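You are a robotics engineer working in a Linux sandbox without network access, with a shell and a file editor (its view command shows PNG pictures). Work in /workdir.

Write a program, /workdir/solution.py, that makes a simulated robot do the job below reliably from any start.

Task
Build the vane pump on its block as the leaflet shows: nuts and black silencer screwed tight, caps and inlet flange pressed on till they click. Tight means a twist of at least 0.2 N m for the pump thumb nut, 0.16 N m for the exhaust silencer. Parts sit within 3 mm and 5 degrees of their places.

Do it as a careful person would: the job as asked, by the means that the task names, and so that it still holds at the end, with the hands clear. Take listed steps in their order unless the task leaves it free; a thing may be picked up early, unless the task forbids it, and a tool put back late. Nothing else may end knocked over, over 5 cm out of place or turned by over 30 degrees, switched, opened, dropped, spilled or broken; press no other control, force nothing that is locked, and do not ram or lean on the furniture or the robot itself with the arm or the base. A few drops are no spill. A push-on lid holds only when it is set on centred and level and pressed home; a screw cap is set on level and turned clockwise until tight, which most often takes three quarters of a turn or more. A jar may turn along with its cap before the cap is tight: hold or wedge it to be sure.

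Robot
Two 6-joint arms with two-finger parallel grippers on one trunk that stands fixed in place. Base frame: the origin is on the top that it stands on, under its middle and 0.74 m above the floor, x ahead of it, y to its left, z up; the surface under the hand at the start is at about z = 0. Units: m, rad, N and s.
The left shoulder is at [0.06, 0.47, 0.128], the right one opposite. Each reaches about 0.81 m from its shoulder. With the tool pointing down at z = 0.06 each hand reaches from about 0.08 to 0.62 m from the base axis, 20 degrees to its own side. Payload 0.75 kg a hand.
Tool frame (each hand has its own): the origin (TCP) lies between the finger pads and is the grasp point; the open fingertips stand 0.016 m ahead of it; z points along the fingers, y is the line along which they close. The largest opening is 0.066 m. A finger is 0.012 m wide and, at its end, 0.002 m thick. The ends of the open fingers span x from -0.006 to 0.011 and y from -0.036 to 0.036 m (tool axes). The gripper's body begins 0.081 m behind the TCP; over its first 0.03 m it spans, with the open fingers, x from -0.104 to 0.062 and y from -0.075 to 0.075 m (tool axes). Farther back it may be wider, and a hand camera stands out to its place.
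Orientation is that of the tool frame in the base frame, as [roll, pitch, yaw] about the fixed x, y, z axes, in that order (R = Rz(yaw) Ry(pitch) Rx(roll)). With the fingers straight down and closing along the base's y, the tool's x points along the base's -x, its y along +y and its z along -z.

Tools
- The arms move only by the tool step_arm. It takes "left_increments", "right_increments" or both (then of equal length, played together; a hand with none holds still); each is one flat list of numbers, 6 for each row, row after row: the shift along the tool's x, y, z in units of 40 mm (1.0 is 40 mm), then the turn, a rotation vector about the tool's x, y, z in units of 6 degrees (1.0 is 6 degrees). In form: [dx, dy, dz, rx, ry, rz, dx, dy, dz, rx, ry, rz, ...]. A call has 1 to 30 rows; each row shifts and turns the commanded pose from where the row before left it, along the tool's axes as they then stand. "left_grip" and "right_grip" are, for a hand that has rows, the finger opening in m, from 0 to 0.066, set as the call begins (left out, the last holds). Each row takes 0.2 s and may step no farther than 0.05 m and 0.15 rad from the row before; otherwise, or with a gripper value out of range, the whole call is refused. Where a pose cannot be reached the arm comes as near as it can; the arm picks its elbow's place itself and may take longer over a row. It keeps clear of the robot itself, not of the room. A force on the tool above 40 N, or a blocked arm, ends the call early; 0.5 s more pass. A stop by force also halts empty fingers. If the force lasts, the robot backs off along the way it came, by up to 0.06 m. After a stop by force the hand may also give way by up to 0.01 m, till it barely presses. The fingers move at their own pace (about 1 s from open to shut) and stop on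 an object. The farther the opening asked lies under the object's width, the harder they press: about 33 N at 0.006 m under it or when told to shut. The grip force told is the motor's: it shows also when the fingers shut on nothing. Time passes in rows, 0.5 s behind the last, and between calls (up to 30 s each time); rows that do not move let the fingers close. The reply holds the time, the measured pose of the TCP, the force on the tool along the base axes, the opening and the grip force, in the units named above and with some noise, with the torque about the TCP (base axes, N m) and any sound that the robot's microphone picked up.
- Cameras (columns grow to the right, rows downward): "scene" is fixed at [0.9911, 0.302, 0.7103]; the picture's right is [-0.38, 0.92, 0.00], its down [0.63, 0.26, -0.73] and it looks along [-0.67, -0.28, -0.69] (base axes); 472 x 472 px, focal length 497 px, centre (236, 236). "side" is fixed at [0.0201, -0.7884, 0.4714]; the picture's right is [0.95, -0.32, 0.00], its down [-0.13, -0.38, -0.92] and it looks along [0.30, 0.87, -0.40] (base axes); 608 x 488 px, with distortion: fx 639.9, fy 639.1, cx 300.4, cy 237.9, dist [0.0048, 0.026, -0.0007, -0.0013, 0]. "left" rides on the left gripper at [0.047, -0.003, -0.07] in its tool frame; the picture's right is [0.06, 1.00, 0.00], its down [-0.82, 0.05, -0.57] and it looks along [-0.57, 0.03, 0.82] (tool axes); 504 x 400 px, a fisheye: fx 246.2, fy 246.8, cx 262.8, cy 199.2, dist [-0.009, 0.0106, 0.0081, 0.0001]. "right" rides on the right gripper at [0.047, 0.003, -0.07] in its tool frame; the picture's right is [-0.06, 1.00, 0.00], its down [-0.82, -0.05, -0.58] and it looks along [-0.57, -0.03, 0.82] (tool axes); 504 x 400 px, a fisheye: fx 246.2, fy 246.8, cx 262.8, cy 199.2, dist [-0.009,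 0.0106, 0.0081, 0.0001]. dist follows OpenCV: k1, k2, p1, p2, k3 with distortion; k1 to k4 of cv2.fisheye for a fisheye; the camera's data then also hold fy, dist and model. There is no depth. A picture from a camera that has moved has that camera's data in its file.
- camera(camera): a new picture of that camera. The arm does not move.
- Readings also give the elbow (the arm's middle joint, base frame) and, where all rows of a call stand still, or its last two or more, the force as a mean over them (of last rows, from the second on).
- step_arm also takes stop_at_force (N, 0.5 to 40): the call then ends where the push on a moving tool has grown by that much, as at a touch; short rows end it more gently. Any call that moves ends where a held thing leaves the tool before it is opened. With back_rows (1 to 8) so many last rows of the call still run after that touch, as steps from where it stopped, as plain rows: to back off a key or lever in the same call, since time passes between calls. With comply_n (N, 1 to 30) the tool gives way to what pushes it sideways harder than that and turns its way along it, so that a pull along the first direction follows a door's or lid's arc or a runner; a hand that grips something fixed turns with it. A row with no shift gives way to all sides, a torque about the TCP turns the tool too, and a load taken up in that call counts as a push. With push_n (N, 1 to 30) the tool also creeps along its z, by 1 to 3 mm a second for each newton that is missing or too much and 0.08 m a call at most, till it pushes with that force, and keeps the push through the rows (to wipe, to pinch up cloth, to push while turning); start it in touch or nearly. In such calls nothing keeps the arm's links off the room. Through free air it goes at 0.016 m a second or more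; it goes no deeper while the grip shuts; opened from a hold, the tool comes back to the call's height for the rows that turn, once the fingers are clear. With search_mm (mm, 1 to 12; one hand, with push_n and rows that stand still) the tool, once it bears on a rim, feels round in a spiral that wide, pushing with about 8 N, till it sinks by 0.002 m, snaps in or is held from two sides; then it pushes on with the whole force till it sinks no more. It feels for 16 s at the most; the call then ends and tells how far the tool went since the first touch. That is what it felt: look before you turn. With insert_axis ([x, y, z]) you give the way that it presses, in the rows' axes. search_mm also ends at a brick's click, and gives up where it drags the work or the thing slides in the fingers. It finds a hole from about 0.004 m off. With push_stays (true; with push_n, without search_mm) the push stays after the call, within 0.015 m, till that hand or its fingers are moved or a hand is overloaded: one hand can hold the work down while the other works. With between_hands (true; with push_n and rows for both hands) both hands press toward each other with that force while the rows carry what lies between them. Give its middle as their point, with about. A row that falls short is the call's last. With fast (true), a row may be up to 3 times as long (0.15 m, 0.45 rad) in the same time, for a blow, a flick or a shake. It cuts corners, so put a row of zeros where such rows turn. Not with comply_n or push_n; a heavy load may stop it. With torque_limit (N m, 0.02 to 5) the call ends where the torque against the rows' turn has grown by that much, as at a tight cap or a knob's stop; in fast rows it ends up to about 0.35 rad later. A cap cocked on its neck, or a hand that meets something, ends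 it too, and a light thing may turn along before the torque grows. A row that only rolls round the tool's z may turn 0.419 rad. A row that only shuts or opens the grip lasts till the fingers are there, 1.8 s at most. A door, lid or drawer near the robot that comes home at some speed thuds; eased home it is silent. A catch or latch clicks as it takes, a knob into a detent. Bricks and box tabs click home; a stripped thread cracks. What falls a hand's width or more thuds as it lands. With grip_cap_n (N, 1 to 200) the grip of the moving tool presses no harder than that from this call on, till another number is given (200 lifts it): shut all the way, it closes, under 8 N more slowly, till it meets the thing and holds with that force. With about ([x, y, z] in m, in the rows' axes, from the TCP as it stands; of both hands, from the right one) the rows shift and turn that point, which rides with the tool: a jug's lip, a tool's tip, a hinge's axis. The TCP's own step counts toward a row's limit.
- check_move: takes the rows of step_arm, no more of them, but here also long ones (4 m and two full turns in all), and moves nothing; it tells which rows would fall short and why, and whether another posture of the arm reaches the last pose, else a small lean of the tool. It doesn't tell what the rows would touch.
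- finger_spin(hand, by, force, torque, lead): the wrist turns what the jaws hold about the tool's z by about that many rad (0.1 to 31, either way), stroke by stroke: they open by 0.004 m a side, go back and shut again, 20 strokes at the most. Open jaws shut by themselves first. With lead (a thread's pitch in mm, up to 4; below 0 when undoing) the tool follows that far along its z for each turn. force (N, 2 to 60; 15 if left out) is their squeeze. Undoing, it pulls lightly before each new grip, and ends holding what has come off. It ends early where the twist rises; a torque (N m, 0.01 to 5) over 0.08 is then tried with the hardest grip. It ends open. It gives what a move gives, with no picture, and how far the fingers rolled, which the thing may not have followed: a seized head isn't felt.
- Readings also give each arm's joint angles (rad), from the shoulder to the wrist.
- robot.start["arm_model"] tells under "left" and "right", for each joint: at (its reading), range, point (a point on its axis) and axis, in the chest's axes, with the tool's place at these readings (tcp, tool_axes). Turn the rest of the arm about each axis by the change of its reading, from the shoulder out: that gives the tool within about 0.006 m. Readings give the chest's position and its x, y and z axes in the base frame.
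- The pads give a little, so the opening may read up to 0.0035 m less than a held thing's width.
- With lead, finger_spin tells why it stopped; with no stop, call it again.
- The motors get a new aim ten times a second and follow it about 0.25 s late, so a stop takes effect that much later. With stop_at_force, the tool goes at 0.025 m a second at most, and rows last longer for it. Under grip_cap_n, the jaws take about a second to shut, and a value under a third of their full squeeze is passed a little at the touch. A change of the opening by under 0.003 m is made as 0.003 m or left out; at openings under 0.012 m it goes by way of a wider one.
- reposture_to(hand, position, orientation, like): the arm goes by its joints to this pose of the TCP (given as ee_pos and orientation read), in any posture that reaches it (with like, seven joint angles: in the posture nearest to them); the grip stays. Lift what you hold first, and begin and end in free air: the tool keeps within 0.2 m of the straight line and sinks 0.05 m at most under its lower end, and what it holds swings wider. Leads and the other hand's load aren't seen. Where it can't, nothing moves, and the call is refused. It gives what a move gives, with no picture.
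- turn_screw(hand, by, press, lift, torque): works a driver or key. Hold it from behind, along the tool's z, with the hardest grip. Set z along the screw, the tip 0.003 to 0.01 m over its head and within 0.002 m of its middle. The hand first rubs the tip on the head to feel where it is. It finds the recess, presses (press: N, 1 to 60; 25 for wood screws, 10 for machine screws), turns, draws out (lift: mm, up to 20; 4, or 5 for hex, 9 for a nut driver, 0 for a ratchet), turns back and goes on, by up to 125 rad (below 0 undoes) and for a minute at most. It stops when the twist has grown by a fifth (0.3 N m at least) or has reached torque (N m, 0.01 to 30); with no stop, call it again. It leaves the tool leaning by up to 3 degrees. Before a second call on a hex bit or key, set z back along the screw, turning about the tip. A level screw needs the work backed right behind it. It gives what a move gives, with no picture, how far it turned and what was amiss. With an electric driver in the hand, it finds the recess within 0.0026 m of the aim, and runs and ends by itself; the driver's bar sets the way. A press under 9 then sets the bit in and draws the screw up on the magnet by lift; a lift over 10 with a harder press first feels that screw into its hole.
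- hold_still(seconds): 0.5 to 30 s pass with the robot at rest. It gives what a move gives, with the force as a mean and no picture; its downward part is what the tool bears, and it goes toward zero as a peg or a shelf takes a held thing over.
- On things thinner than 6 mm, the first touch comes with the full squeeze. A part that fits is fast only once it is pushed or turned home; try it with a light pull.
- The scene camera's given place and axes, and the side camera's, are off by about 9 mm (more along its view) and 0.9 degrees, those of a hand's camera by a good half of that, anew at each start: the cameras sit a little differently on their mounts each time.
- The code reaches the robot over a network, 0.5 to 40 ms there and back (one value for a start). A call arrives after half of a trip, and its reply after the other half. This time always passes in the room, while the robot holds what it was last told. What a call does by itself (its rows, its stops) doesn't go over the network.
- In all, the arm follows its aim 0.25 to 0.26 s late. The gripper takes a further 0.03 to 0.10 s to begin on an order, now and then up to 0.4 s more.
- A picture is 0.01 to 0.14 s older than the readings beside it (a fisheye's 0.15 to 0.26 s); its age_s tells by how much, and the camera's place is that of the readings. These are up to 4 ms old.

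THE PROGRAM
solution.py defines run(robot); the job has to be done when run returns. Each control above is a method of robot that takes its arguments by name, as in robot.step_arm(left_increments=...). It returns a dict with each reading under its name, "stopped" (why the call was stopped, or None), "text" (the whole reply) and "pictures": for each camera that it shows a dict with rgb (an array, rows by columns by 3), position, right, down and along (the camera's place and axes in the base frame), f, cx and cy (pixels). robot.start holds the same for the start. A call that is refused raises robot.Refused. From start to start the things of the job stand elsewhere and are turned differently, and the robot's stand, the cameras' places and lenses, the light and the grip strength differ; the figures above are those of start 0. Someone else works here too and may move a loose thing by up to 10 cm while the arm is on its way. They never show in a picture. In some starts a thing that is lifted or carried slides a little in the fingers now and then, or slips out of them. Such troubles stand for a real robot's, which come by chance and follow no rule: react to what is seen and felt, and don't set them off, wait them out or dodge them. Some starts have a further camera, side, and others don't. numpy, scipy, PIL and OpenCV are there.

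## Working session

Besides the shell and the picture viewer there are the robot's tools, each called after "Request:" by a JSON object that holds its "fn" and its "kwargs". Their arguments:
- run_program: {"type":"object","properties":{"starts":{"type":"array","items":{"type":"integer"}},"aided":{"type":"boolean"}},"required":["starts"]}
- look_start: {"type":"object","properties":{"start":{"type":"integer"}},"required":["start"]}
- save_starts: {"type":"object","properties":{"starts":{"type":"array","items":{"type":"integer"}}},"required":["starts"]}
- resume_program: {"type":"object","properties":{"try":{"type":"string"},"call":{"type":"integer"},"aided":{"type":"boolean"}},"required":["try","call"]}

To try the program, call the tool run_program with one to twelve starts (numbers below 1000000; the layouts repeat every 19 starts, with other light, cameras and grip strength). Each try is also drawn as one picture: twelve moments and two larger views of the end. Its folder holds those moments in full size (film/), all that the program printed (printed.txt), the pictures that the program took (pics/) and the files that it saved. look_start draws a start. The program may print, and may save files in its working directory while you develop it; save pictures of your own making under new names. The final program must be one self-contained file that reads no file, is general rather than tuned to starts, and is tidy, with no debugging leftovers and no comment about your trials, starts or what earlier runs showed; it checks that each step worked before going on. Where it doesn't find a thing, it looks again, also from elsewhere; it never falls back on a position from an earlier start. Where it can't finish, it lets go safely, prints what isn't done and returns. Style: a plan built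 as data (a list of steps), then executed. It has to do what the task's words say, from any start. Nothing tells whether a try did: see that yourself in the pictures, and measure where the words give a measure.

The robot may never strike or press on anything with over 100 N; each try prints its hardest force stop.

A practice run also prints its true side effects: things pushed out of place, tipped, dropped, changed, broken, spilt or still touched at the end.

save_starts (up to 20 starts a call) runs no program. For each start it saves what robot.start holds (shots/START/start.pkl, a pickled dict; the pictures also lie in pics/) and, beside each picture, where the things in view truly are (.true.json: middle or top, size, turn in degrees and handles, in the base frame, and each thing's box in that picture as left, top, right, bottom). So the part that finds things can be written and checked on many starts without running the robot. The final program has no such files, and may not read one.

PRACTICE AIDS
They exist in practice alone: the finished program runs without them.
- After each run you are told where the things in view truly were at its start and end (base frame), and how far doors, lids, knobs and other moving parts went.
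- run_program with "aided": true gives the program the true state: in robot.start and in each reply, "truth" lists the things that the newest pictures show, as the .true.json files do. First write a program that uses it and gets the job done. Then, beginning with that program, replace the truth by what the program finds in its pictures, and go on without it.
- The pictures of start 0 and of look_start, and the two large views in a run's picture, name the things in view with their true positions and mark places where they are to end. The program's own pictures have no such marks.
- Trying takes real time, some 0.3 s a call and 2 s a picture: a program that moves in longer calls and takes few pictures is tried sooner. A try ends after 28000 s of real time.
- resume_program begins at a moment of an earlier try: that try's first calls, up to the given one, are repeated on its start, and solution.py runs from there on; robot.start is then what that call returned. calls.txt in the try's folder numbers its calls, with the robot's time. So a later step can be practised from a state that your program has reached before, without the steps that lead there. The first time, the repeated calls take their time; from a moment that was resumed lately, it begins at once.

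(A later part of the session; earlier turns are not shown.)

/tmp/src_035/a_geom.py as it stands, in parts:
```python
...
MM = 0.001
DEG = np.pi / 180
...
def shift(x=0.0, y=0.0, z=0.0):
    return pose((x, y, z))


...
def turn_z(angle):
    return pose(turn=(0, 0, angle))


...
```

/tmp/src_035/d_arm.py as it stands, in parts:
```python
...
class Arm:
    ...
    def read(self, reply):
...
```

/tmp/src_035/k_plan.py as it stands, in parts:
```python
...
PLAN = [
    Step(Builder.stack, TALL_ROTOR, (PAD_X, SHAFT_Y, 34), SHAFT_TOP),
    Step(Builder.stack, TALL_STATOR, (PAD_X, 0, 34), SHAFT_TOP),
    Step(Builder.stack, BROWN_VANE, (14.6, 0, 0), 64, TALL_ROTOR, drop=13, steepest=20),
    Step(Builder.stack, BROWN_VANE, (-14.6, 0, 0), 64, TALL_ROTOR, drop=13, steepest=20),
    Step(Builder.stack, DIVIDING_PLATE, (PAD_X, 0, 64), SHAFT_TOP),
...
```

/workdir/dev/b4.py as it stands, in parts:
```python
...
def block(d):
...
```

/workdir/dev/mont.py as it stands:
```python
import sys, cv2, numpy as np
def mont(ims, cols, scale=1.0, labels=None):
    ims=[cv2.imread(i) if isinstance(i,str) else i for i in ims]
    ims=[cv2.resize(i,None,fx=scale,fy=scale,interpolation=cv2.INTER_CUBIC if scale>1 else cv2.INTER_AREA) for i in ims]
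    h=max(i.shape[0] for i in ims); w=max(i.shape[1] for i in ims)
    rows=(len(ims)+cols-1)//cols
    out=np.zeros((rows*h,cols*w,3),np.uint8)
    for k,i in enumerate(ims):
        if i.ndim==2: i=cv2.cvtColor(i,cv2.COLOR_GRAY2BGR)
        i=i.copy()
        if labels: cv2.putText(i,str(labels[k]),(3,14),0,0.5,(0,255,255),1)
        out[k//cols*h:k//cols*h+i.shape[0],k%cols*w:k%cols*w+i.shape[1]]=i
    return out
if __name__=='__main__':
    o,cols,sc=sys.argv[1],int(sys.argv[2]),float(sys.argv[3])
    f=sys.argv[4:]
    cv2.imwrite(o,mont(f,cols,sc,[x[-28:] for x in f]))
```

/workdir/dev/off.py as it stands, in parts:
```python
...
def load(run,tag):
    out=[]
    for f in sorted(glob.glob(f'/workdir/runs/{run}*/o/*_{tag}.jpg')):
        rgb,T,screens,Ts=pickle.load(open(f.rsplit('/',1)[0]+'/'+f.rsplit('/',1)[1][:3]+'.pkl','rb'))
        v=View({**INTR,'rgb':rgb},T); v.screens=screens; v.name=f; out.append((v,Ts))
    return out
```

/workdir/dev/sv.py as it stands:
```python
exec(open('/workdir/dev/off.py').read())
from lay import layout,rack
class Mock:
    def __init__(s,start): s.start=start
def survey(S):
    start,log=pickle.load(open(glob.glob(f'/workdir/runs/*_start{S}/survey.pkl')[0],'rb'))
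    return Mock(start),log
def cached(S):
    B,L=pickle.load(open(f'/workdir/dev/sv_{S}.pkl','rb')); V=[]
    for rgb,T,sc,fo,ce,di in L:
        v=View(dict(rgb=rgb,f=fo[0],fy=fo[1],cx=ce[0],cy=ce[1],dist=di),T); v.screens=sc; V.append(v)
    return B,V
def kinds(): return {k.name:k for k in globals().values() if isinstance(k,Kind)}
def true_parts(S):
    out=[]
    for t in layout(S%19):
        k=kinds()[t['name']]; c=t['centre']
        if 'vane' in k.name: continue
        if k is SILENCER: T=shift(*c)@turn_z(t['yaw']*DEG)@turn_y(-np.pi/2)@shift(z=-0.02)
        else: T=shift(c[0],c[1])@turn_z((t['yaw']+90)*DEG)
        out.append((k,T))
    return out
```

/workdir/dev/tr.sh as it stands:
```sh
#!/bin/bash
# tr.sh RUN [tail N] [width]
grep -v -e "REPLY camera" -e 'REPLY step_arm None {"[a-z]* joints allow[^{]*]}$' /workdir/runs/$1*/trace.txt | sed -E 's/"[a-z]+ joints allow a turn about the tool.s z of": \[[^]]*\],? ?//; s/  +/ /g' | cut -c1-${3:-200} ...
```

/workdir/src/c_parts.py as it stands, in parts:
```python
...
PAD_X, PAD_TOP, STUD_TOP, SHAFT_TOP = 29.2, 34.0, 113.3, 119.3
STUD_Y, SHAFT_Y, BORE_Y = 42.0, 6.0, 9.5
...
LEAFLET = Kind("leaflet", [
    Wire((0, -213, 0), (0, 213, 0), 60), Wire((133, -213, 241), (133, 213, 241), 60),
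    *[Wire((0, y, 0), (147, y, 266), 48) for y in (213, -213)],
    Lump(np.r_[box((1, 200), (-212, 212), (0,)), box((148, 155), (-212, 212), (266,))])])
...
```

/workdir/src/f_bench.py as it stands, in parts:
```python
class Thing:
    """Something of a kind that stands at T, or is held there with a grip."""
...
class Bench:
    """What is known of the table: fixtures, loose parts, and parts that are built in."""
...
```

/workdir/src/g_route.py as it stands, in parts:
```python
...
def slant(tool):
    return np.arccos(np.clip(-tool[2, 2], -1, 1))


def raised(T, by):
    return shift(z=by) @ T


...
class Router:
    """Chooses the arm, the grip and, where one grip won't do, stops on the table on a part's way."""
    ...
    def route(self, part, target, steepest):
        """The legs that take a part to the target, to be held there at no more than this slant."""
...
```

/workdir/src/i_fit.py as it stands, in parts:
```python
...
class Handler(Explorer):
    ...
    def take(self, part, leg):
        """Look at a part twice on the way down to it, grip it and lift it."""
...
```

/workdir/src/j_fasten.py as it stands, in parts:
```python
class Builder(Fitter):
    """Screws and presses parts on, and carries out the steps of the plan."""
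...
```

```bash
cd /workdir; cat dev/r6.py; cat dev/ed.py; cat dev/off.py; cat dev/r3.py; cat dev/build.py
```

```text
exec(open('/workdir/dev/sv.py').read())
import time
def trace(*a): pass
def bench_of(S):
    K=kinds(); B,V=cached(S); L=[Thing(K[n],T) for n,T in pickle.load(open(f'/workdir/dev/bench_{S}.pkl','rb'))]
    b=Bench(B); b.fixtures+=[t for t in L if t.kind is LEAFLET]; b.loose=L[5:]; return b
def show(l): return f"{l.arm.side[0]}{slant(l.take.tool)/DEG:.0f}/{slant(l.give.tool)/DEG:.0f}({l.take.cost:.1f},{l.give.cost:.1f})"
S=104
r,log=survey(S); F=Builder(r); F.bench=b=bench_of(S); F.router=R=Router(b,F.arms)
p=[q for q in b.loose if q.kind is FLANGE][0]; b.loose=[p]
for rest in FLANGE.rests[1:]:
  for yaw in ([0] if abs(rest[2,2])>0.9 else range(0,360,45)):
    T=shift(0.2,0.2)@turn_z(yaw*DEG)@rest
    print(rest[2,2].round(2),yaw,[(a.side[0],i,round(slant(g.tool)/DEG),round(g.cost,1)) for (a,i),g in R.options(p,T,FLANGE.grips).items() if a.side=='left'])
print([(round(g.width*1000),round(np.arctan2(-G[0,2],-G[2,2])/DEG)) for g in FLANGE.grips for G in holds(FLANGE,g)])
def sub(f,a,b):
    f='/workdir/src/'+f+'.py'; s=open(f).read(); assert s.count(a)==1,(f,a,s.count(a)); open(f,'w').write(s.replace(a,b))
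def span(f,a,b,new):
    f='/workdir/src/'+f+'.py'; s=open(f).read(); i=s.index(a); j=s.index(b,i) if b else len(s); open(f,'w').write(s[:i]+new+s[j:])
import glob
for f in sorted(glob.glob('/workdir/src/[a-y]_*.py'))+['/workdir/dev/tools.py']: exec(open(f).read())
SC=np.array([1000,1000,1000,57.3,57.3,57.3])
INTR=dict(f=246.2,fy=246.8,cx=262.8,cy=199.2,dist=[-0.009,0.0106,0.0081,0.0001])
def load(run,tag):
    out=[]
    for f in sorted(glob.glob(f'/workdir/runs/{run}*/o/*_{tag}.jpg')):
        rgb,T,screens,Ts=pickle.load(open(f.rsplit('/',1)[0]+'/'+f.rsplit('/',1)[1][:3]+'.pkl','rb'))
        v=View({**INTR,'rgb':rgb},T); v.screens=screens; v.name=f; out.append((v,Ts))
    return out
exec(open('/workdir/dev/sv.py').read())
import time
def trace(*a): pass
def bench_of(S):
    K=kinds(); B,V=cached(S); L=[Thing(K[n],T) for n,T in pickle.load(open(f'/workdir/dev/bench_{S}.pkl','rb'))]
    b=Bench(B); b.fixtures=[b.block]+L[1:5]; b.loose=L[5:]; return b
def show(l): return f"{l.arm.side[0]}{slant(l.take.tool)/DEG:.0f}/{slant(l.give.tool)/DEG:.0f}({l.take.cost:.1f},{l.give.cost:.1f})"
for S in map(int,sys.argv[1:]):
    r,log=survey(S); F=Builder(r); F.bench=b=bench_of(S); F.router=R=Router(b,F.arms); out=[]; t=time.time(); n=0
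    for s in PLAN:
        k=s.kind; seat=b.block.T@F.place(s); T=raised(seat,s.drop); p=min((p for p in b.loose if p.kind is k),key=lambda p:norm(p.T[:3,3]-T[:3,3]))
        legs=R.route(p,T,s.steepest); pre=''
        if legs is None:
            o,l=R.aside(p)
            if o: o.T=l.target; pre='ASIDE '+o.kind.name; legs=R.route(p,T,s.steepest)
        n+=len(legs or [])
        if not legs or len(legs)>3 or pre or max(l.take.cost+l.give.cost for l in legs)>2: out.append(k.name.split()[0][:2]+k.name.split()[-1][:3]+':'+pre+('>'.join(map(show,legs)) if legs else 'NONE'))
        p.T=seat
        if s.torque and legs:
            a=F.arc(legs[-1].arm,k,legs[-1].give.tool,seat[:3,3],p)
            o=[(arm,g,*F.arc(arm,k,g.tool,seat[:3,3],p)) for (arm,_),g in R.options(k,seat,p,s.steepest).items()]
            arm,g,f,l=min(o,key=lambda w:w[1].cost+1/(0.01+w[2]-w[3])); out.append(f'[{(a[0]-a[1])/DEG:.0f} {arm.side[0]}{slant(g.tool)/DEG:.0f} {(f-l)/DEG:.0f} q3={arm.joints(g.tool)[2]:.2f}]')
        b.loose.remove(p); b.build_in(p)
    print(S%19,round(time.time()-t),n,' '.join(out),flush=True)
import sys,glob,re
files=sys.argv[1].split(',')
out=''
for f in files:
    f=f if '/' in f else glob.glob(f'/workdir/src/{f}_*.py')[0]
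    out+=open(f).read()
if len(sys.argv)>2:
    out=''.join(l for l in out.splitlines(True) if not l.rstrip().endswith('#DEV'))
open('/workdir/solution.py','w').write(out)
compile(out,'solution.py','exec')
print(len(out.splitlines()),'lines')
```

```bash
cd /workdir; sed -n 336,375p runs/036_start239/replies.txt | cut -c1-330; dev/tr.sh 036_start239 40 220
```

```text
336 step_arm {} 
337 step_arm {} 
338 camera {'camera': 'right'} taken
339 check_move {} right hand would fall short: row 19, 20, 21 (row 19: the arm would meet the robot's body; short by 0.014 m and 0.0 rad; another posture of the arm reaches the last pose)
340 check_move {} every row is in reach
341 check_move {} right hand would fall short: row 17, 18, 19 (row 17: the arm would meet the robot's body; short by 0.006 m and 0.0 rad; another posture of the arm reaches the last pose)
342 check_move {} every row is in reach
343 check_move {} every row is in reach
344 check_move {} every row is in reach
345 step_arm {'right_grip': 0.066} 
346 step_arm {'right_grip': 0.066} 
347 camera {'camera': 'right'} taken
348 step_arm {} 
349 camera {'camera': 'right'} taken
350 step_arm {} right hand out of reach, approached as far as the arm can: row 4 (row 4: the arm would meet the robot's body; short by 0.005 m and 0.0 rad)
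351 step_arm {} right hand out of reach, approached as far as the arm can: row 1 (row 1: the arm would meet the robot's body; short by 0.006 m and 0.017 rad)
352 step_arm {} right hand out of reach, approached as far as the arm can: row 1 (row 1: the arm would meet the robot's body; short by 0.01 m and 0.017 rad)
353 step_arm {} right hand out of reach, approached as far as the arm can: row 1 (row 1: the arm would meet the robot's body; short by 0.011 m and 0.017 rad)
354 step_arm {} 
355 check_move {} right hand would fall short: row 20, 21, 22, 23, 24 (row 20: the arm would meet the robot's body; short by 0.015 m and 0.0 rad; no clear posture reaches the last pose from here; it does with the tool turned by [-0.035, 0.244, -0.07] rad about the base axes)
356 check_move {} every row is in reach
357 check_move {} right hand would fall short: row 8, 9 (row 8: the arm would meet the robot's body; short by 0.01 m and 0.0 rad; another posture of the arm reaches the last pose)
358 check_move {} every row is in reach
359 check_move {} every row is in reach
360 check_move {} every row is in reach
361 step_arm {'right_grip': 0.066} 
362 camera {'camera': 'right'} taken
363 step_arm {} 
364 camera {'camera': 'right'} taken
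365 step_arm {} 
366 step_arm {} 
367 step_arm {} 
368 step_arm {} 
369 step_arm {'right_grip': 0.0} 
370 step_arm {} 
371 camera {'camera': 'right'} taken
372 step_arm {} 
373 step_arm {} 
374 step_arm {} 
375 camera {'camera': 'right'} taken
[1509] settle 2 [ 0.28 -0.62 0.56]
[1512] held 2.9 10.4 0.77 0.77 [ 0.04 0.13 -0.29 0.02 0.09 0.14] 325
[1516] held 2.9 10.9 0.8 0.77 [-0. 0.11 -0.03 0.08 0.08 -0.17] 326
[1522] route black vane ('LIFT', 'left', 0, (0.0), 0.004, 0.017)
[1525] refit black vane 0.9 1.0 [ 0.21 -0.26 -0.04 -0.01 -0.01 0.06] 327
[1527] refit black vane 0.91 1.0 [ 0.17 0.11 -0.16 0.02 -0.04 0.19] 328
[1529] settle 1 [-0.17 0.04 -0.74]
[1532] held 2.9 11.0 0.8 0.79 [-0.42 -0.09 -0.98 0.07 0.06 0.18] 329
[1536] held 2.9 9.5 0.69 0.79 [ 0.07 -0.16 0.06 -0.14 0.03 0.07] 330
[1542] route black vane ('LIFT', 'left', 0, (0.0), 0.004, 0.017)
[1545] refit black vane 0.87 1.0 [-0.69 -0.13 -0.07 -0.01 -0.02 0.36] 331
[1547] refit black vane 0.93 1.0 [-0.31 -0.33 0.13 0.05 -0.04 -0.19] 332
[1550] settle 2 [ 0.02 -0.4 0.28]
[1553] held 2.9 10.5 0.77 0.77 [ 0.26 -0.1 -0.12 -0.14 0.08 0.34] 333
[1557] held 2.9 10.6 0.78 0.79 [-0. 0.14 -0.03 0.11 0.07 -0.18] 334
[1563] route black vane ('LIFT', 'left', 0, (0.0), 0.004, 0.017)
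[1566] refit black vane 0.9 1.0 [ 0.94 0.28 -0.12 0.03 -0.01 -0.23] 335
[1568] refit black vane 0.91 1.0 [-1.24 -0.46 0.23 0.01 -0.05 0.36] 336
[1572] settle 3 [ 0.8 -0.92 -0.05]
[1575] held 2.9 11.6 0.85 0.79 [ 0.54 0.76 -2.08 -0.03 0.07 -0.08] 337
[1579] held 2.9 10.2 0.75 0.79 [ 0.12 -0.16 0.12 -0.11 0.05 0.21] 338
[1585] route black vane ('LIFT', 'left', 0, (0.0), 0.004, 0.017)
[1588] refit black vane 0.92 1.0 [-0.51 0.06 -0.05 0.01 -0. -0.32] 339
[1590] refit black vane 0.92 1.0 [-0.22 0.24 0.2 0.03 -0.06 0.26] 340
[1594] settle 3 [-0.88 0.4 1.01]
[1597] held 2.9 9.0 0.71 0.73 [-0.04 -1.04 -0.35 0. 0.07 0.11] 341
[1601] held 2.9 10.3 0.76 0.77 [-0.01 0.17 -0.06 0.09 0.07 -0.13] 342
[1607] route black vane ('LIFT', 'left', 0, (0.0), 0.004, 0.017)
[1610] refit black vane 0.9 1.0 [ 0.85 0.06 -0.16 -0.02 -0.03 0.46] 343
[1612] refit black vane 0.92 1.0 [-0.6 -0.1 0.48 -0.02 -0.05 -0.14] 344
[1616] settle 3 [ 1.09 -1.32 -0.25]
[1619] held 2.9 11.2 0.82 0.79 [ 0.21 1.08 -0.31 -0.03 0.03 0.06] 345
[1623] held 2.9 10.8 0.79 0.77 [-0.01 -0.15 0.02 -0.11 0.05 0.21] 346
[1629] route black vane ('LIFT', 'left', 0, (0.0), 0.004, 0.017)
[1632] refit black vane 0.92 1.0 [ 0.41 0.5 -0.14 0.02 -0.01 -0.21] 347
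[1634] refit black vane 0.93 1.0 [-0.21 0.09 0.02 0.01 -0.03 0.26] 348
[1636] settle 1 [-0.6 -0.16 0.79]
[1639] held 2.9 9.9 0.73 0.77 [-0.32 -0.73 -0.87 -0.07 0.07 0.21] 349
[1643] held 2.9 11.1 0.81 0.79 [ 0. 0.14 -0.04 0.06 0.06 -0.16] 350
[1649] TROUBLE the black vane couldn't be brought
```

```bash
cd /workdir; cat runs/03[3-6]*/replies.txt | grep -i "out of reach\|fall short" | sed -E 's/^[0-9]+ //; s/\{[^}]*\}//; s/[0-9.-]+/N/g; s/(N, )+N/N/g' | sort | uniq -c | sort -rn | cut -c1-300; grep -n "stretched" runs/036_start239/replies.txt | head -5 | cut -c1-300; grep -n "^\[\(4[0-9][0-9]\)\]" runs/036_start239/trace.txt | cut -c1-200 | head -50
```

```text
      5 step_arm  right hand out of reach, approached as far as the arm can: row N (row N: the arm is stretched; short by N m and N rad)
      5 check_move  right hand would fall short: row N (row N: the arm is stretched; short by N m and N rad; another posture of the arm reaches the last pose)
      4 step_arm  right hand out of reach, approached as far as the arm can: row N (row N: the arm would meet the robot's body; short by N m and N rad)
      3 check_move  right hand would fall short: row N (row N: the arm would meet the robot's body; short by N m and N rad; another posture of the arm reaches the last pose)
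      3 check_move  left hand would fall short: row N (row N: the arm would meet the robot's body; short by N m and N rad; another posture of the arm reaches the last pose)
      2 check_move  left hand would fall short: row N (row N: the arm would meet the robot's body; short by N m and N rad; no clear posture reaches the last pose from here; it does with the tool turned by [N] rad about the base axes)
      1 check_move  right hand would fall short: row N (row N: the arm would meet the robot's body; short by N m and N rad; no clear posture reaches the last pose from here; it does with the tool turned by [N] rad about the base axes)
491:491 check_move {} right hand would fall short: row 1, 2, 3, 4 (row 1: the arm is stretched; short by 0.005 m and 0.07 rad; another posture of the arm reaches the last pose)
493:493 check_move {} right hand would fall short: row 1 (row 1: the arm is stretched; short by 0.004 m and 0.035 rad; another posture of the arm reaches the last pose)
494:494 check_move {} right hand would fall short: row 1 (row 1: the arm is stretched; short by 0.004 m and 0.052 rad; another posture of the arm reaches the last pose)
495:495 check_move {} right hand would fall short: row 1 (row 1: the arm is stretched; short by 0.004 m and 0.052 rad; another posture of the arm reaches the last pose)
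496:496 check_move {} right hand would fall short: row 1 (row 1: the arm is stretched; short by 0.005 m and 0.035 rad; another posture of the arm reaches the last pose)
251:[400] lower 101 [-0.92  0.29 -3.9 ] [2.7 2.8 4.5]
252:[401] lower 93 [-1.08 -0.21 -2.24] [4.1 3.3 5.9]
253:[402] lower 85 [-0.93 -0.27 -0.76] [4.3 3.9 5.1]
254:[403] lower 77 [-0.96 -0.21 -2.06] [3.1 3.6 5.7]
255:[404] lower 69 [-0.83  0.19  5.  ] [-1.  -1.5 11.3]
256:[405] held 55.4 49.1 0.78 0.77 [-0.02  0.01 -0.07  0.03  0.02 -0.11] 100
257:[405] block 0.76 67 [ 0.56  0.28  0.25 -0.08  0.08  0.04] 101
258:[405] INSERTED [-0.01 -0.07 -0.05  0.35 -0.15 -0.69]
259:[410] block 0.82 115 [ 0.25  0.35  0.48 -0.06  0.15  0.08] 102
260:[410] inspect short stator 0.83 0.81 55 [-0.04  0.04  0.09  0.36 -0.01 -0.66] [45.7 45.4 44.3 24.1  7.9  6.1  4.3  3.1  2.7  2.9] True 103
261:[410] rotor 0.96 [28.88  6.   74.93  0.01  0.   -0.22]
262:[410] CHECKPOINT
263:[410] ===== 7 stack the black vane 809.6
264:[410] route black vane ['right 0/0 (0.3,1.0) [ 0.41 -0.04]']
265:[415] refit black vane 0.62 0.77 [ 0.23 -0.18  0.2   0.    0.02  0.04] 104
266:[417] refit black vane 0.58 0.81 [ 0.32  0.73  0.6   0.    0.03 -0.33] 105
267:[421] settle 3 [-1.49 -0.92 -0.44]
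268:[424] held 2.9 7.2 0.55 0.71 [-0.96 -1.    1.15 -0.16  0.1  -0.25] 106
269:[426] held 2.9 9.3 0.78 0.67 [ 0.05 -0.02  0.11  0.1   0.05 -0.12] 107
270:[426] block 0.71 111 [ 0.86  1.    3.85  0.08 -0.46 -0.1 ] 108
271:[429] settle 2 [ 2.42  4.51 -0.34]
272:[430] held 2.9 7.4 0.74 0.56 [-0.   -0.04  0.09  0.07  0.01 -0.05] 109
273:[430] block 0.75 106 [-0.33 -0.15  0.75 -0.24 -0.22 -0.15] 110
274:[432] settle 2 [1.78 4.1  1.96]
275:[433] lower 98 [1.56 3.25 1.71] [22.  27.6  5.3]
276:[434] lower 95 [1.78 3.4  1.83] [22.2 27.6  5.3]
277:[435] lower 92 [1.79 3.6  1.73] [21.2 25.8  5.8]
278:[436] lower 89 [2.02 3.83 4.44] [20.8 25.6  7. ]
279:[437] lower 86 [2.54 3.85 7.52] [18.8 22.1  6.2]
280:[438] held 2.9 7.2 0.8 0.51 [-0.01  0.02  0.06 -0.08  0.    0.07] 111
281:[438] block 0.72 100 [-0.51 -0.32  0.48 -0.24 -0.12 -0.21] 112
282:[438] INSERTED [ 2.76  4.05  6.72  1.16 -0.96  0.  ]
283:[441] held 2.9 9.2 0.76 0.67 [-0.07 -0.    0.04  0.    0.04  0.01] 113
284:[441] block 0.72 111 [-0.01  0.64  1.44 -0.15 -0.35 -0.05] 114
285:[444] settle 2 [-0.82  0.77 -1.35]
286:[445] held 2.9 5.7 0.63 0.51 [-0.06 -0.02  0.05  0.    0.01 -0.01] 115
287:[445] block 0.72 115 [ 0.95  1.05  1.95  0.02 -0.29 -0.1 ] 116
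288:[447] settle 2 [0.32 2.58 2.06]
289:[448] lower 99 [-0.36  2.39 -1.  ] [22.1 27.   5.8]
290:[449] lower 96 [0.3  2.72 0.92] [21.2 26.3  5.8]
291:[450] lower 93 [-0.14  2.19  0.31] [21.9 27.9  5.9]
292:[451] lower 90 [0.06 2.18 2.85] [21.1 25.3  6.4]
293:[452] lower 87 [0.49 2.86 5.91] [15.7 19.4 11.2]
294:[453] held 2.9 6.1 0.77 0.44 [ 0.01  0.    0.07 -0.    0.   -0.01] 117
295:[453] block 0.73 102 [-0.07  0.03  0.49 -0.13 -0.2  -0.19] 118
296:[453] INSERTED [ 1.52  3.94  6.4   1.   -0.66  0.17]
297:[456] held 2.9 8.1 0.68 0.67 [-0.07  0.    0.06  0.02  0.    0.  ] 119
298:[456] block 0.73 111 [ 0.58 -0.15  0.65 -0.28 -0.32 -0.15] 120
299:[458] settle 1 [-0.32  0.84 -0.1 ]
300:[459] held 2.9 6.4 0.71 0.51 [-0.01 -0.    0.06 -0.02 -0.01 -0.  ] 121
```

```bash
cd /workdir; cat > dev/r7.py <<'E'
exec(open('/workdir/dev/sv.py').read())
import time
def trace(*a): pass
def bench_of(S):
    K=kinds(); B,V=cached(S); L=[Thing(K[n],T) for n,T in pickle.load(open(f'/workdir/dev/bench_{S}.pkl','rb'))]
    b=Bench(B); b.fixtures+=[t for t in L if t.kind is LEAFLET]; b.loose=L[5:]; return b
def show(l): return f"{l.arm.side[0]}{slant(l.take.tool)/DEG:.0f}/{slant(l.give.tool)/DEG:.0f}({l.take.cost:.1f},{l.give.cost:.1f})"
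S=104
r,log=survey(S); F=Builder(r); F.bench=b=bench_of(S); F.router=R=Router(b,F.arms)
seen=set()
for s in PLAN:
    k=s.kind
    if k in seen or len(k.rests)<2: continue
    seen.add(k)
    for rest in k.rests:
        if rest[2,2]>0.9: continue
        p=Thing(k,shift(0.2,0.2)@turn_z(0.3)@rest); b.loose=[p]; t=time.time()
        T=raised(b.block.T@(s.place if not s.host else shift(PAD_X*MM,SHAFT_Y*MM,0.074)@s.place),s.drop)
        legs=R.route(p,T,s.steepest)
        print(k.name,rest[2,:3].round(2),'>'.join(map(show,legs)) if legs else 'NONE',round(time.time()-t),flush=True)
E
python3 dev/r7.py
```

```text
tall rotor [-1.  0.  0.] l37/52(0.6,1.2)>r4/4(0.0,0.2) 61
brown vane [0. 1. 0.] l37/52(1.4,1.2)>r4/4(0.0,0.3) 21
brown vane [-1.  0.  0.] l45/45(1.1,0.8)>r4/4(0.0,0.3) 20
short rotor [-1.  0.  0.] l52/37(1.1,0.8)>r0/0(0.1,0.0) 67
black vane [0. 1. 0.] l37/52(1.4,1.3)>r4/4(0.1,0.6) 20
black vane [-1.  0.  0.] l37/52(0.8,1.2)>r4/4(0.0,0.6) 20
pump thumb nut [-1.  0.  0.] l15/19(0.1,0.2)>r52/4(1.2,0.1) 19
pump thumb nut [-0.  0. -1.] l38/52(0.8,1.2)>l15/19(0.2,0.2)>r49/8(1.0,0.3) 18
pump thumb nut [-0.83  0.    0.56] l26/30(0.3,0.4)>r0/0(0.0,0.1) 17
exhaust silencer [-1.  0.  0.] l45/45(0.9,0.9)>r0/0(0.0,0.0) 8
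exhaust silencer [-0.  0. -1.] l38/52(0.6,1.1)>r45/45(0.9,0.8)>r0/0(0.0,0.0) 8
shaft cap [-1.  0.  0.] l52/37(1.5,0.7)>r4/4(0.1,0.2) 14
shaft cap [-0.  0. -1.] l38/52(0.8,1.5)>l52/37(1.6,0.7)>r4/4(0.1,0.2) 14
ballast cap [-1.  0.  0.] l37/52(0.8,1.3)>r0/0(0.0,0.2) 11
ballast cap [-0.  0. -1.] l38/52(0.8,2.4)>l37/52(0.8,1.3)>r0/0(0.0,0.2) 11
inlet flange [-0.99  0.    0.17] l36/45(0.5,0.8)>r0/0(0.0,0.0) 11
inlet flange [-0.  0. -1.] NONE 12
```

```bash
cd /workdir; for d in runs/03[346]*; do echo -n "$d: "; grep -E "\] (rotor|inspect (tall|short) rotor|inspect (brown|black) vane)" $d/trace.txt | python3 -c "
import sys,re
o=[]
for l in sys.stdin:
    v=re.findall(r'\[([^\]]*)\]',l)[1].split(); y=(float(v[5])+90)%180-90
    o.append(('r' if '] rotor' in l else ' | R' if 'rotor' in l else 'v')+f'{y:.1f}')
print(' '.join(o)[:330])"; done
```

```text
runs/033_start1:  | R-0.4 r-0.4 v0.2 r-0.4
runs/033_start2:  | R-0.8 r-0.5 v0.0 v0.0 v0.0 r0.2 v-0.3 r0.3
runs/033_start3:  | R-0.6 r-0.4 v0.0 v0.0 v0.6 r1.6 v-0.0 r0.9
runs/033_start5:  | R-0.3 r-0.1 v0.0 v0.0 v-0.1 r0.4 v0.1 r0.4  | R-0.1 r-0.0 v0.4 r-0.1 v0.6 r1.0 r0.4 r0.4 r0.4 r0.4
runs/034_start209:  | R0.5 r0.5 v0.0 v0.1 r1.1 v-0.1 r0.3  | R-0.2 r-0.3 v-0.0 r0.1 v0.3 r0.1
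runs/034_start210:  | R0.2 r0.1 v0.0 v-0.2 r1.2 v-0.3 v-0.0 r0.6  | R-0.6 r-0.5 v-0.0 r-0.5 v0.5 r-0.5
runs/034_start211:  | R-3.4 r-3.8 v0.0 v0.6 r-4.1 v0.0 v0.7 r-4.1  | R-0.1 r0.0
runs/034_start212:  | R0.0 r-0.2 v-0.0 v0.3 r-0.6 v0.0 v-0.0 r-0.7  | R-0.0 r-0.0 v-0.1 r-0.2 v0.4 r0.2
runs/034_start213:  | R0.1 r-0.1 v-0.1 v-0.0 r-0.2 v0.3 v0.2 r0.5  | R0.9 r0.5 v-0.1 r-0.8 v-0.3 r-1.0
runs/034_start215:  | R-0.3 r-0.2 v0.3 v0.2 r0.9 v-0.1 v-0.2 r1.3  | R-0.1 r0.0 v-0.2 r-0.0 v0.3 r-1.3
runs/036_start230:  | R-0.2 r-0.2 v0.0 v0.1 r0.4 v0.0 v0.2 r0.6  | R0.0 r-0.0 v0.5 v0.4 r0.0 v0.1 r-0.4
runs/036_start235:  | R-0.1 r-0.2 v0.0 v0.2 r-0.7 v0.2 v0.0 r0.0  | R-0.6 r-0.1 v-0.2 r1.4 v0.4 r1.6
runs/036_start236:  | R-0.3 r-0.1 v0.0 v-0.1 r1.7 v0.0 v-0.1 r1.7  | R-0.6 r-0.4 v-0.2 r-2.9 v0.1 r-3.8
runs/036_start237:  | R0.0 r-0.1 v0.0 v-0.1 r-0.1 v0.0 v-1.0 r0.2  | R-0.1 r-0.4 v0.4 r-0.2 v-0.3 v-0.0 r4.5
runs/036_start238:  | R-0.1 r-0.4 v0.0 v0.6 r-0.5 v-0.1 v-0.2 r-0.1  | R0.1 r-0.2 v0.1 r-0.1 v0.2 r-0.6
runs/036_start239:  | R-0.2 r-0.1 v0.0 v-0.1 r0.6 v0.0 v0.2 r0.6  | R-0.7 r-0.2 v-0.1 v0.4 r-1.8
```

```bash
cd /workdir; ls runs/036_start237 | head -20; cat runs/036_start237/printed.txt | head; ls runs/036_start237/film | head -20; grep -n "=====" runs/036_start237/trace.txt | head -12; grep -n "" runs/036_start237/trace.txt | sed -n '/===== 8/,/===== 9/p' | cut -c1-170
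```

```text
calls.txt
ck
film
film.png
o
pics
printed.txt
replies.txt
solution.py
trace.txt
press the inlet flange: the inlet flange isn't between the fingers
press the inlet flange: the inlet flange isn't between the fingers
press the inlet flange: the inlet flange isn't between the fingers
The pump is built.
00_0s.png
01_53s.png
02_159s.png
03_281s.png
04_451s.png
05_693s.png
06_1063s.png
07_1309s.png
08_1614s.png
09_2000s.png
10_2592s.png
11_3073s.png
5:[71] ===== 0 stack the tall rotor 196.2
38:[110] ===== 1 stack the tall stator 279.6
71:[151] ===== 2 stack the brown vane 352.6
99:[186] ===== 3 stack the brown vane 414.1
128:[225] ===== 4 stack the dividing plate 492.2
159:[267] ===== 5 stack the short rotor 565.9
188:[306] ===== 6 stack the short stator 635.1
217:[343] ===== 7 stack the black vane 693.4
242:[373] ===== 8 stack the black vane 740.3
269:[408] ===== 9 stack the end plate 811.3
295:[443] ===== 10 screw the pump thumb nut 871.7
416:[629] ===== 11 screw the pump thumb nut 1214.1
242:[373] ===== 8 stack the black vane 740.3
243:[373] route black vane ['right 0/0 (0.3,0.8) [ 0.37 -0.04]']
244:[377] refit black vane 0.81 0.64 [0.31 0.55 0.09 0.02 0.01 0.8 ] 93
245:[379] refit black vane 0.73 0.64 [ 0.75  0.69  0.58  0.03  0.   -0.09] 94
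246:[382] settle 2 [ 0.59 -0.74  0.2 ]
247:[385] held 2.9 8.1 0.56 1.0 [-0.13 -0.75  1.54  0.15  0.01  0.09] 95
248:[389] held 2.9 9.1 0.61 1.0 [-0.03 -0.21  0.74  0.21  6.93 -0.16] 96
249:[389] block 0.64 153 [ 0.47 -0.28  0.34 -0.14 -0.09 -0.05] 97
250:[391] settle 1 [ 0.36 -0.5   0.23]
251:[392] held 2.9 5.3 0.76 0.47 [-0.04 -0.18 -0.02 -0.14 -0.    0.03] 98
252:[392] block 0.56 126 [ 0.25 -0.52  0.22 -0.18 -0.2   0.08] 99
253:[392] settle 0 [ 0.55 -0.09  0.41]
254:[393] lower 96 [-1.11 -0.52  1.4 ] [17.3 23.3  4.1]
255:[394] lower 93 [-0.43 -0.5   1.1 ] [10.6 15.5  6.3]
256:[395] lower 90 [-0.39 -0.33  3.79] [-1.2 -0.1  9.1]
257:[396] lower 87 [ 0.05 -0.42  0.5 ] [3.1 5.3 7.1]
258:[397] lower 84 [-0.11 -0.46  0.5 ] [-1.6 -0.8  4.2]
259:[398] lower 81 [ 0.15 -0.57  0.42] [14.7 19.9  8.8]
260:[399] held 2.9 1.0 1.0 0.06 [-0.01  0.33 -0.01  0.01 -0.    0.05] 100
261:[399] block 0.52 98 [-0.   -0.22 -0.07 -0.13 -0.28  0.04] 101
262:[399] INSERTED [-0.35  1.21 -4.26  0.22 -0.13 -0.19]
263:[404] block 0.59 169 [-0.22 -0.56  0.33 -0.09 -0.22 -0.01] 102
264:[404] inspect black vane 0.71 0.47 3 [-0.67  0.85  1.39 -0.03 -0.02 -0.31] [2.] True 103
265:[408] block 0.75 128 [-0.26 -0.38 -0.28 -0.17 -0.17  0.03] 104
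266:[408] inspect black vane 0.63 1.0 5 [-0.59 -1.45  0.28  0.05 -0.02 -0.01] [3.2] True 105
267:[408] rotor 0.9 [29.1   5.65 75.79  0.04 -0.04  4.5 ]
268:[408] CHECKPOINT
269:[408] ===== 9 stack the end plate 811.3
```

```bash
cd /workdir; python3 - <<'E'
import json,glob
f=sorted(glob.glob('shots/104/pics/*scene*.true.json'))[0]
d=json.load(open(f))
print(json.dumps(d)[:1800])
E
cat dev/drop.py; cat dev/tools.py | head -40
```

```text
def truth_of(kind):
    ROBOT[0].camera(camera='scene')
    return [(t.get('middle'),t.get('turn')) if isinstance(t,dict) else t for t in (ROBOT[0].truth or []) if kind.name in str(t)]
def run(robot):
    robot=ROBOT[0]=Counting(robot)
    F=Builder(robot); F.survey()
    rng=np.random.default_rng(int(abs(robot.start['left_ee_pos'][0])*1e6))
    order=[s for s in PLAN if s.kind.period<4]+[PLAN[4],PLAN[6]]
    order=order[1:3]+order[4:]+[order[0],order[3]]
    for step in order:
        checkpoint(F,robot); trace('=====',step,robot.t)
        target=F.bench.block.T@shift(PAD_X*MM,0,0.13) if step.host else F.bench.block.T@raised(step.place,step.drop)
        dropped=False; res='FAIL'
        for attempt in range(5):
            try:
                if attempt: F.recover(step)
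                if not dropped:
                    if step.host:
                        racked=[p for p in F.bench.loose if p.kind is step.kind and abs(p.T[2,3]-0.004)<0.002 and p.T[2,2]>0.9]
                        part=racked[0]
                    else: part=[p for p in F.bench.loose if p.kind is step.kind][0]
                    leg=F.router.route(part,target,step.steepest)[0]; F.take(part,leg); arm=leg.arm
                    path=F.way(arm,in_reach(arm,at_height(target,0.14)@inv(arm.held.T)))
                    F.go(arm,path[:int(rng.integers(3,7))])
                    trace('DROP from',arm.part()[:3,3]*1000); dropped=True
                    arm.send([arm.aim]*2,grip=min(arm.held.grip.width+0.006,0.066)); arm.grip(0)
                    trace('TRUTH',truth_of(step.kind)); lost=set(map(id,F.bench.loose))
                    arm.check_grip()
                keep=[p for p in F.bench.loose if p.kind is step.kind and id(p) in lost]
                new=[p for p in F.bench.loose if p.kind is step.kind and id(p) not in lost] or [F.seek(step.kind)]
                for p in keep: F.bench.loose.remove(p); F.bench.fixtures.append(p)
                try: leg,end=F.bring(step.kind,target,step.steepest)
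                finally:
                    for p in keep: F.bench.fixtures.remove(p); F.bench.loose.append(p)
                F.shelve(leg.arm); trace('TRUTH',truth_of(step.kind)); res='ok'; break
            except (Trouble,robot.Refused) as e:
                trace('TROUBLE',e); res+=' / '+str(e)[:40]
        print(step.kind.name,attempt,res)
    F.finish()
import pickle,sys,glob
sys.path.insert(0,'/workdir/dev')
from mont import mont
np.set_printoptions(precision=3,suppress=True,linewidth=170)
def given(pic):
    T=np.eye(4); T[:3,:3]=Rotation.from_matrix(np.array([pic['right'],pic['down'],pic['along']]).T).as_matrix(); T[:3,3]=pic['position']; return T
def readT(r,s):
    T=np.eye(4); T[:3,:3]=Rotation.from_euler('xyz',r[s+'_orientation']).as_matrix(); T[:3,3]=r[s+'_ee_pos']; return T
def overlay(view,items,scale=3,crop=None,pad=15):
    im=cv2.resize(view.rgb[:,:,::-1],None,fx=scale,fy=scale,interpolation=cv2.INTER_CUBIC); allp=[]
    for k,(shape,T) in enumerate(items):
        pts,tg,piece,w,seen=visible_edges(shape,apply(inv(T),view.T[:3,3]))
        P=apply(T,pts[seen]); P=P[view.sees(P)]
        uv=view.project(P); allp.append(uv)
        for u in (uv+0.5)*scale-0.5: cv2.circle(im,(int(u[0]*16),int(u[1]*16)),10,[(0,0,255),(0,255,0),(255,0,255),(255,255,0)][k%4],-1,cv2.LINE_AA,4)
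    if crop=='auto':
        a=np.concatenate(allp)
        if len(a)==0: return im
        lo=np.maximum(a.min(0)-pad,0).astype(int); hi=(a.max(0)+pad).astype(int); crop=(*lo,*hi)
    if crop: im=im[crop[1]*scale:crop[3]*scale,crop[0]*scale:crop[2]*scale]
    return im
def pics(run): return [l for l in pickle.load(open(f'/workdir/runs/{run}/log.pkl','rb')) if l[0]=='pic']
class DView(View):
    "offline view: fingers masked by darkness"
    def __init__(s,pic,T):
        super().__init__(pic,T)
        d=(cv2.GaussianBlur(s.rgb.max(2),(0,0),1)<0.45*np.percentile(s.rgb.max(2),70)).astype(np.uint8)
        d=cv2.morphologyEx(d,cv2.MORPH_OPEN,np.ones((5,5),np.uint8))
        n,lab,st,_=cv2.connectedComponentsWithStats(d)
        big=np.isin(lab,[i for i in range(1,n) if st[i,4]>7000]).astype(np.uint8)
        s.mask=cv2.dilate(big,np.ones((11,11),np.uint8))
    def sees(s,pts,margin=1.5*MM):
        ok=super().sees(pts,margin); uv=s.project(pts[ok]).astype(int); ok[ok]=s.mask[uv[:,1],uv[:,0]]==0
        return ok
def bundle(make,d,keys,views,Ts,spread,reaches=(4,3,2,2,2),dprior=3.0,guess=None):
    d=dict(d); Ts=list(Ts); nk=len(keys); guess=guess or list(Ts)
    for reach in reaches:
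        shape=make(d); alts=[make({**d,k:d[k]+1e-4}) for k in keys]
        data=[]
        for v,T in zip(views,Ts):Traceback (most recent call last):
  File "<stdin>", line 2, in <module>
IndexError: list index out of range
```

```bash
cd /workdir; ls shots | head -30; f=$(find shots -name "*scene*.true.json" | head -1); echo $f; python3 -c "
import json,sys
d=json.load(open('$f')); print(json.dumps(d)[:1500])"; grep TRUTH runs/035_start209/trace.txt | head -3 | cut -c1-300
```

```text
0
1
10
11
12
13
14
15
16
17
18
2
3
4
5
6
7
8
9
shots/3/pics/000_scene.true.json
{"time_s": 0.0, "things": [{"name": "tall rotor", "centre": [0.387, -0.05, 0.015], "size": [0.036, 0.036, 0.03], "yaw": 57.0, "tilt": 0, "foot_top_z": [0.0, 0.03], "box": [193, 337, 213, 363]}, {"name": "tall stator", "centre": [0.188, 0.248, 0.015], "size": [0.108, 0.056, 0.03], "yaw": 98.0, "tilt": 0, "foot_top_z": [0.0, 0.03], "box": [278, 226, 327, 261]}, {"name": "dividing plate", "centre": [0.316, 0.224, 0.005], "size": [0.108, 0.056, 0.01], "yaw": -87.0, "tilt": 0, "foot_top_z": [0.0, 0.01], "box": [289, 274, 342, 307]}, {"name": "short rotor", "centre": [0.29, -0.113, 0.01], "size": [0.036, 0.036, 0.02], "yaw": -161.0, "tilt": 0, "foot_top_z": [0.0, 0.02], "box": [148, 310, 168, 331]}, {"name": "short stator", "centre": [0.128, -0.29, 0.01], "size": [0.108, 0.056, 0.02], "yaw": -147.0, "tilt": 0, "foot_top_z": [0.0, 0.02], "box": [30, 263, 82, 305]}, {"name": "end plate", "centre": [0.158, -0.164, 0.006], "size": [0.108, 0.056, 0.012], "yaw": 17.0, "tilt": 0, "foot_top_z": [0.0, 0.012], "box": [100, 262, 144, 304]}, {"name": "brown vane", "centre": [0.14, 0.104, 0.019], "size": [0.004, 0.013, 0.029], "yaw": -90.0, "tilt": 0, "foot_top_z": [0.004, 0.033], "box": [234, 237, 237, 248]}, {"name": "brown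 vane", "centre": [0.14, 0.068, 0.019], "size": [0.004, 0.013, 0.029], "yaw": -90.0, "tilt": 0, "foot_top_z": [0.004, 0.033], "box": [219, 240, 222, 252]}, {"name": "black vane", "centre": [0.14, 0.032, 0.014], "size": [0.004, 0.013, 0.019], "yaw": -90.0, "tilt": 0, "foot_t
[85] TRUTH [(None, None), (None, None)]
[147] TRUTH [(None, None), (None, None)]
[160] TRUTH [(None, None), (None, None)]
```

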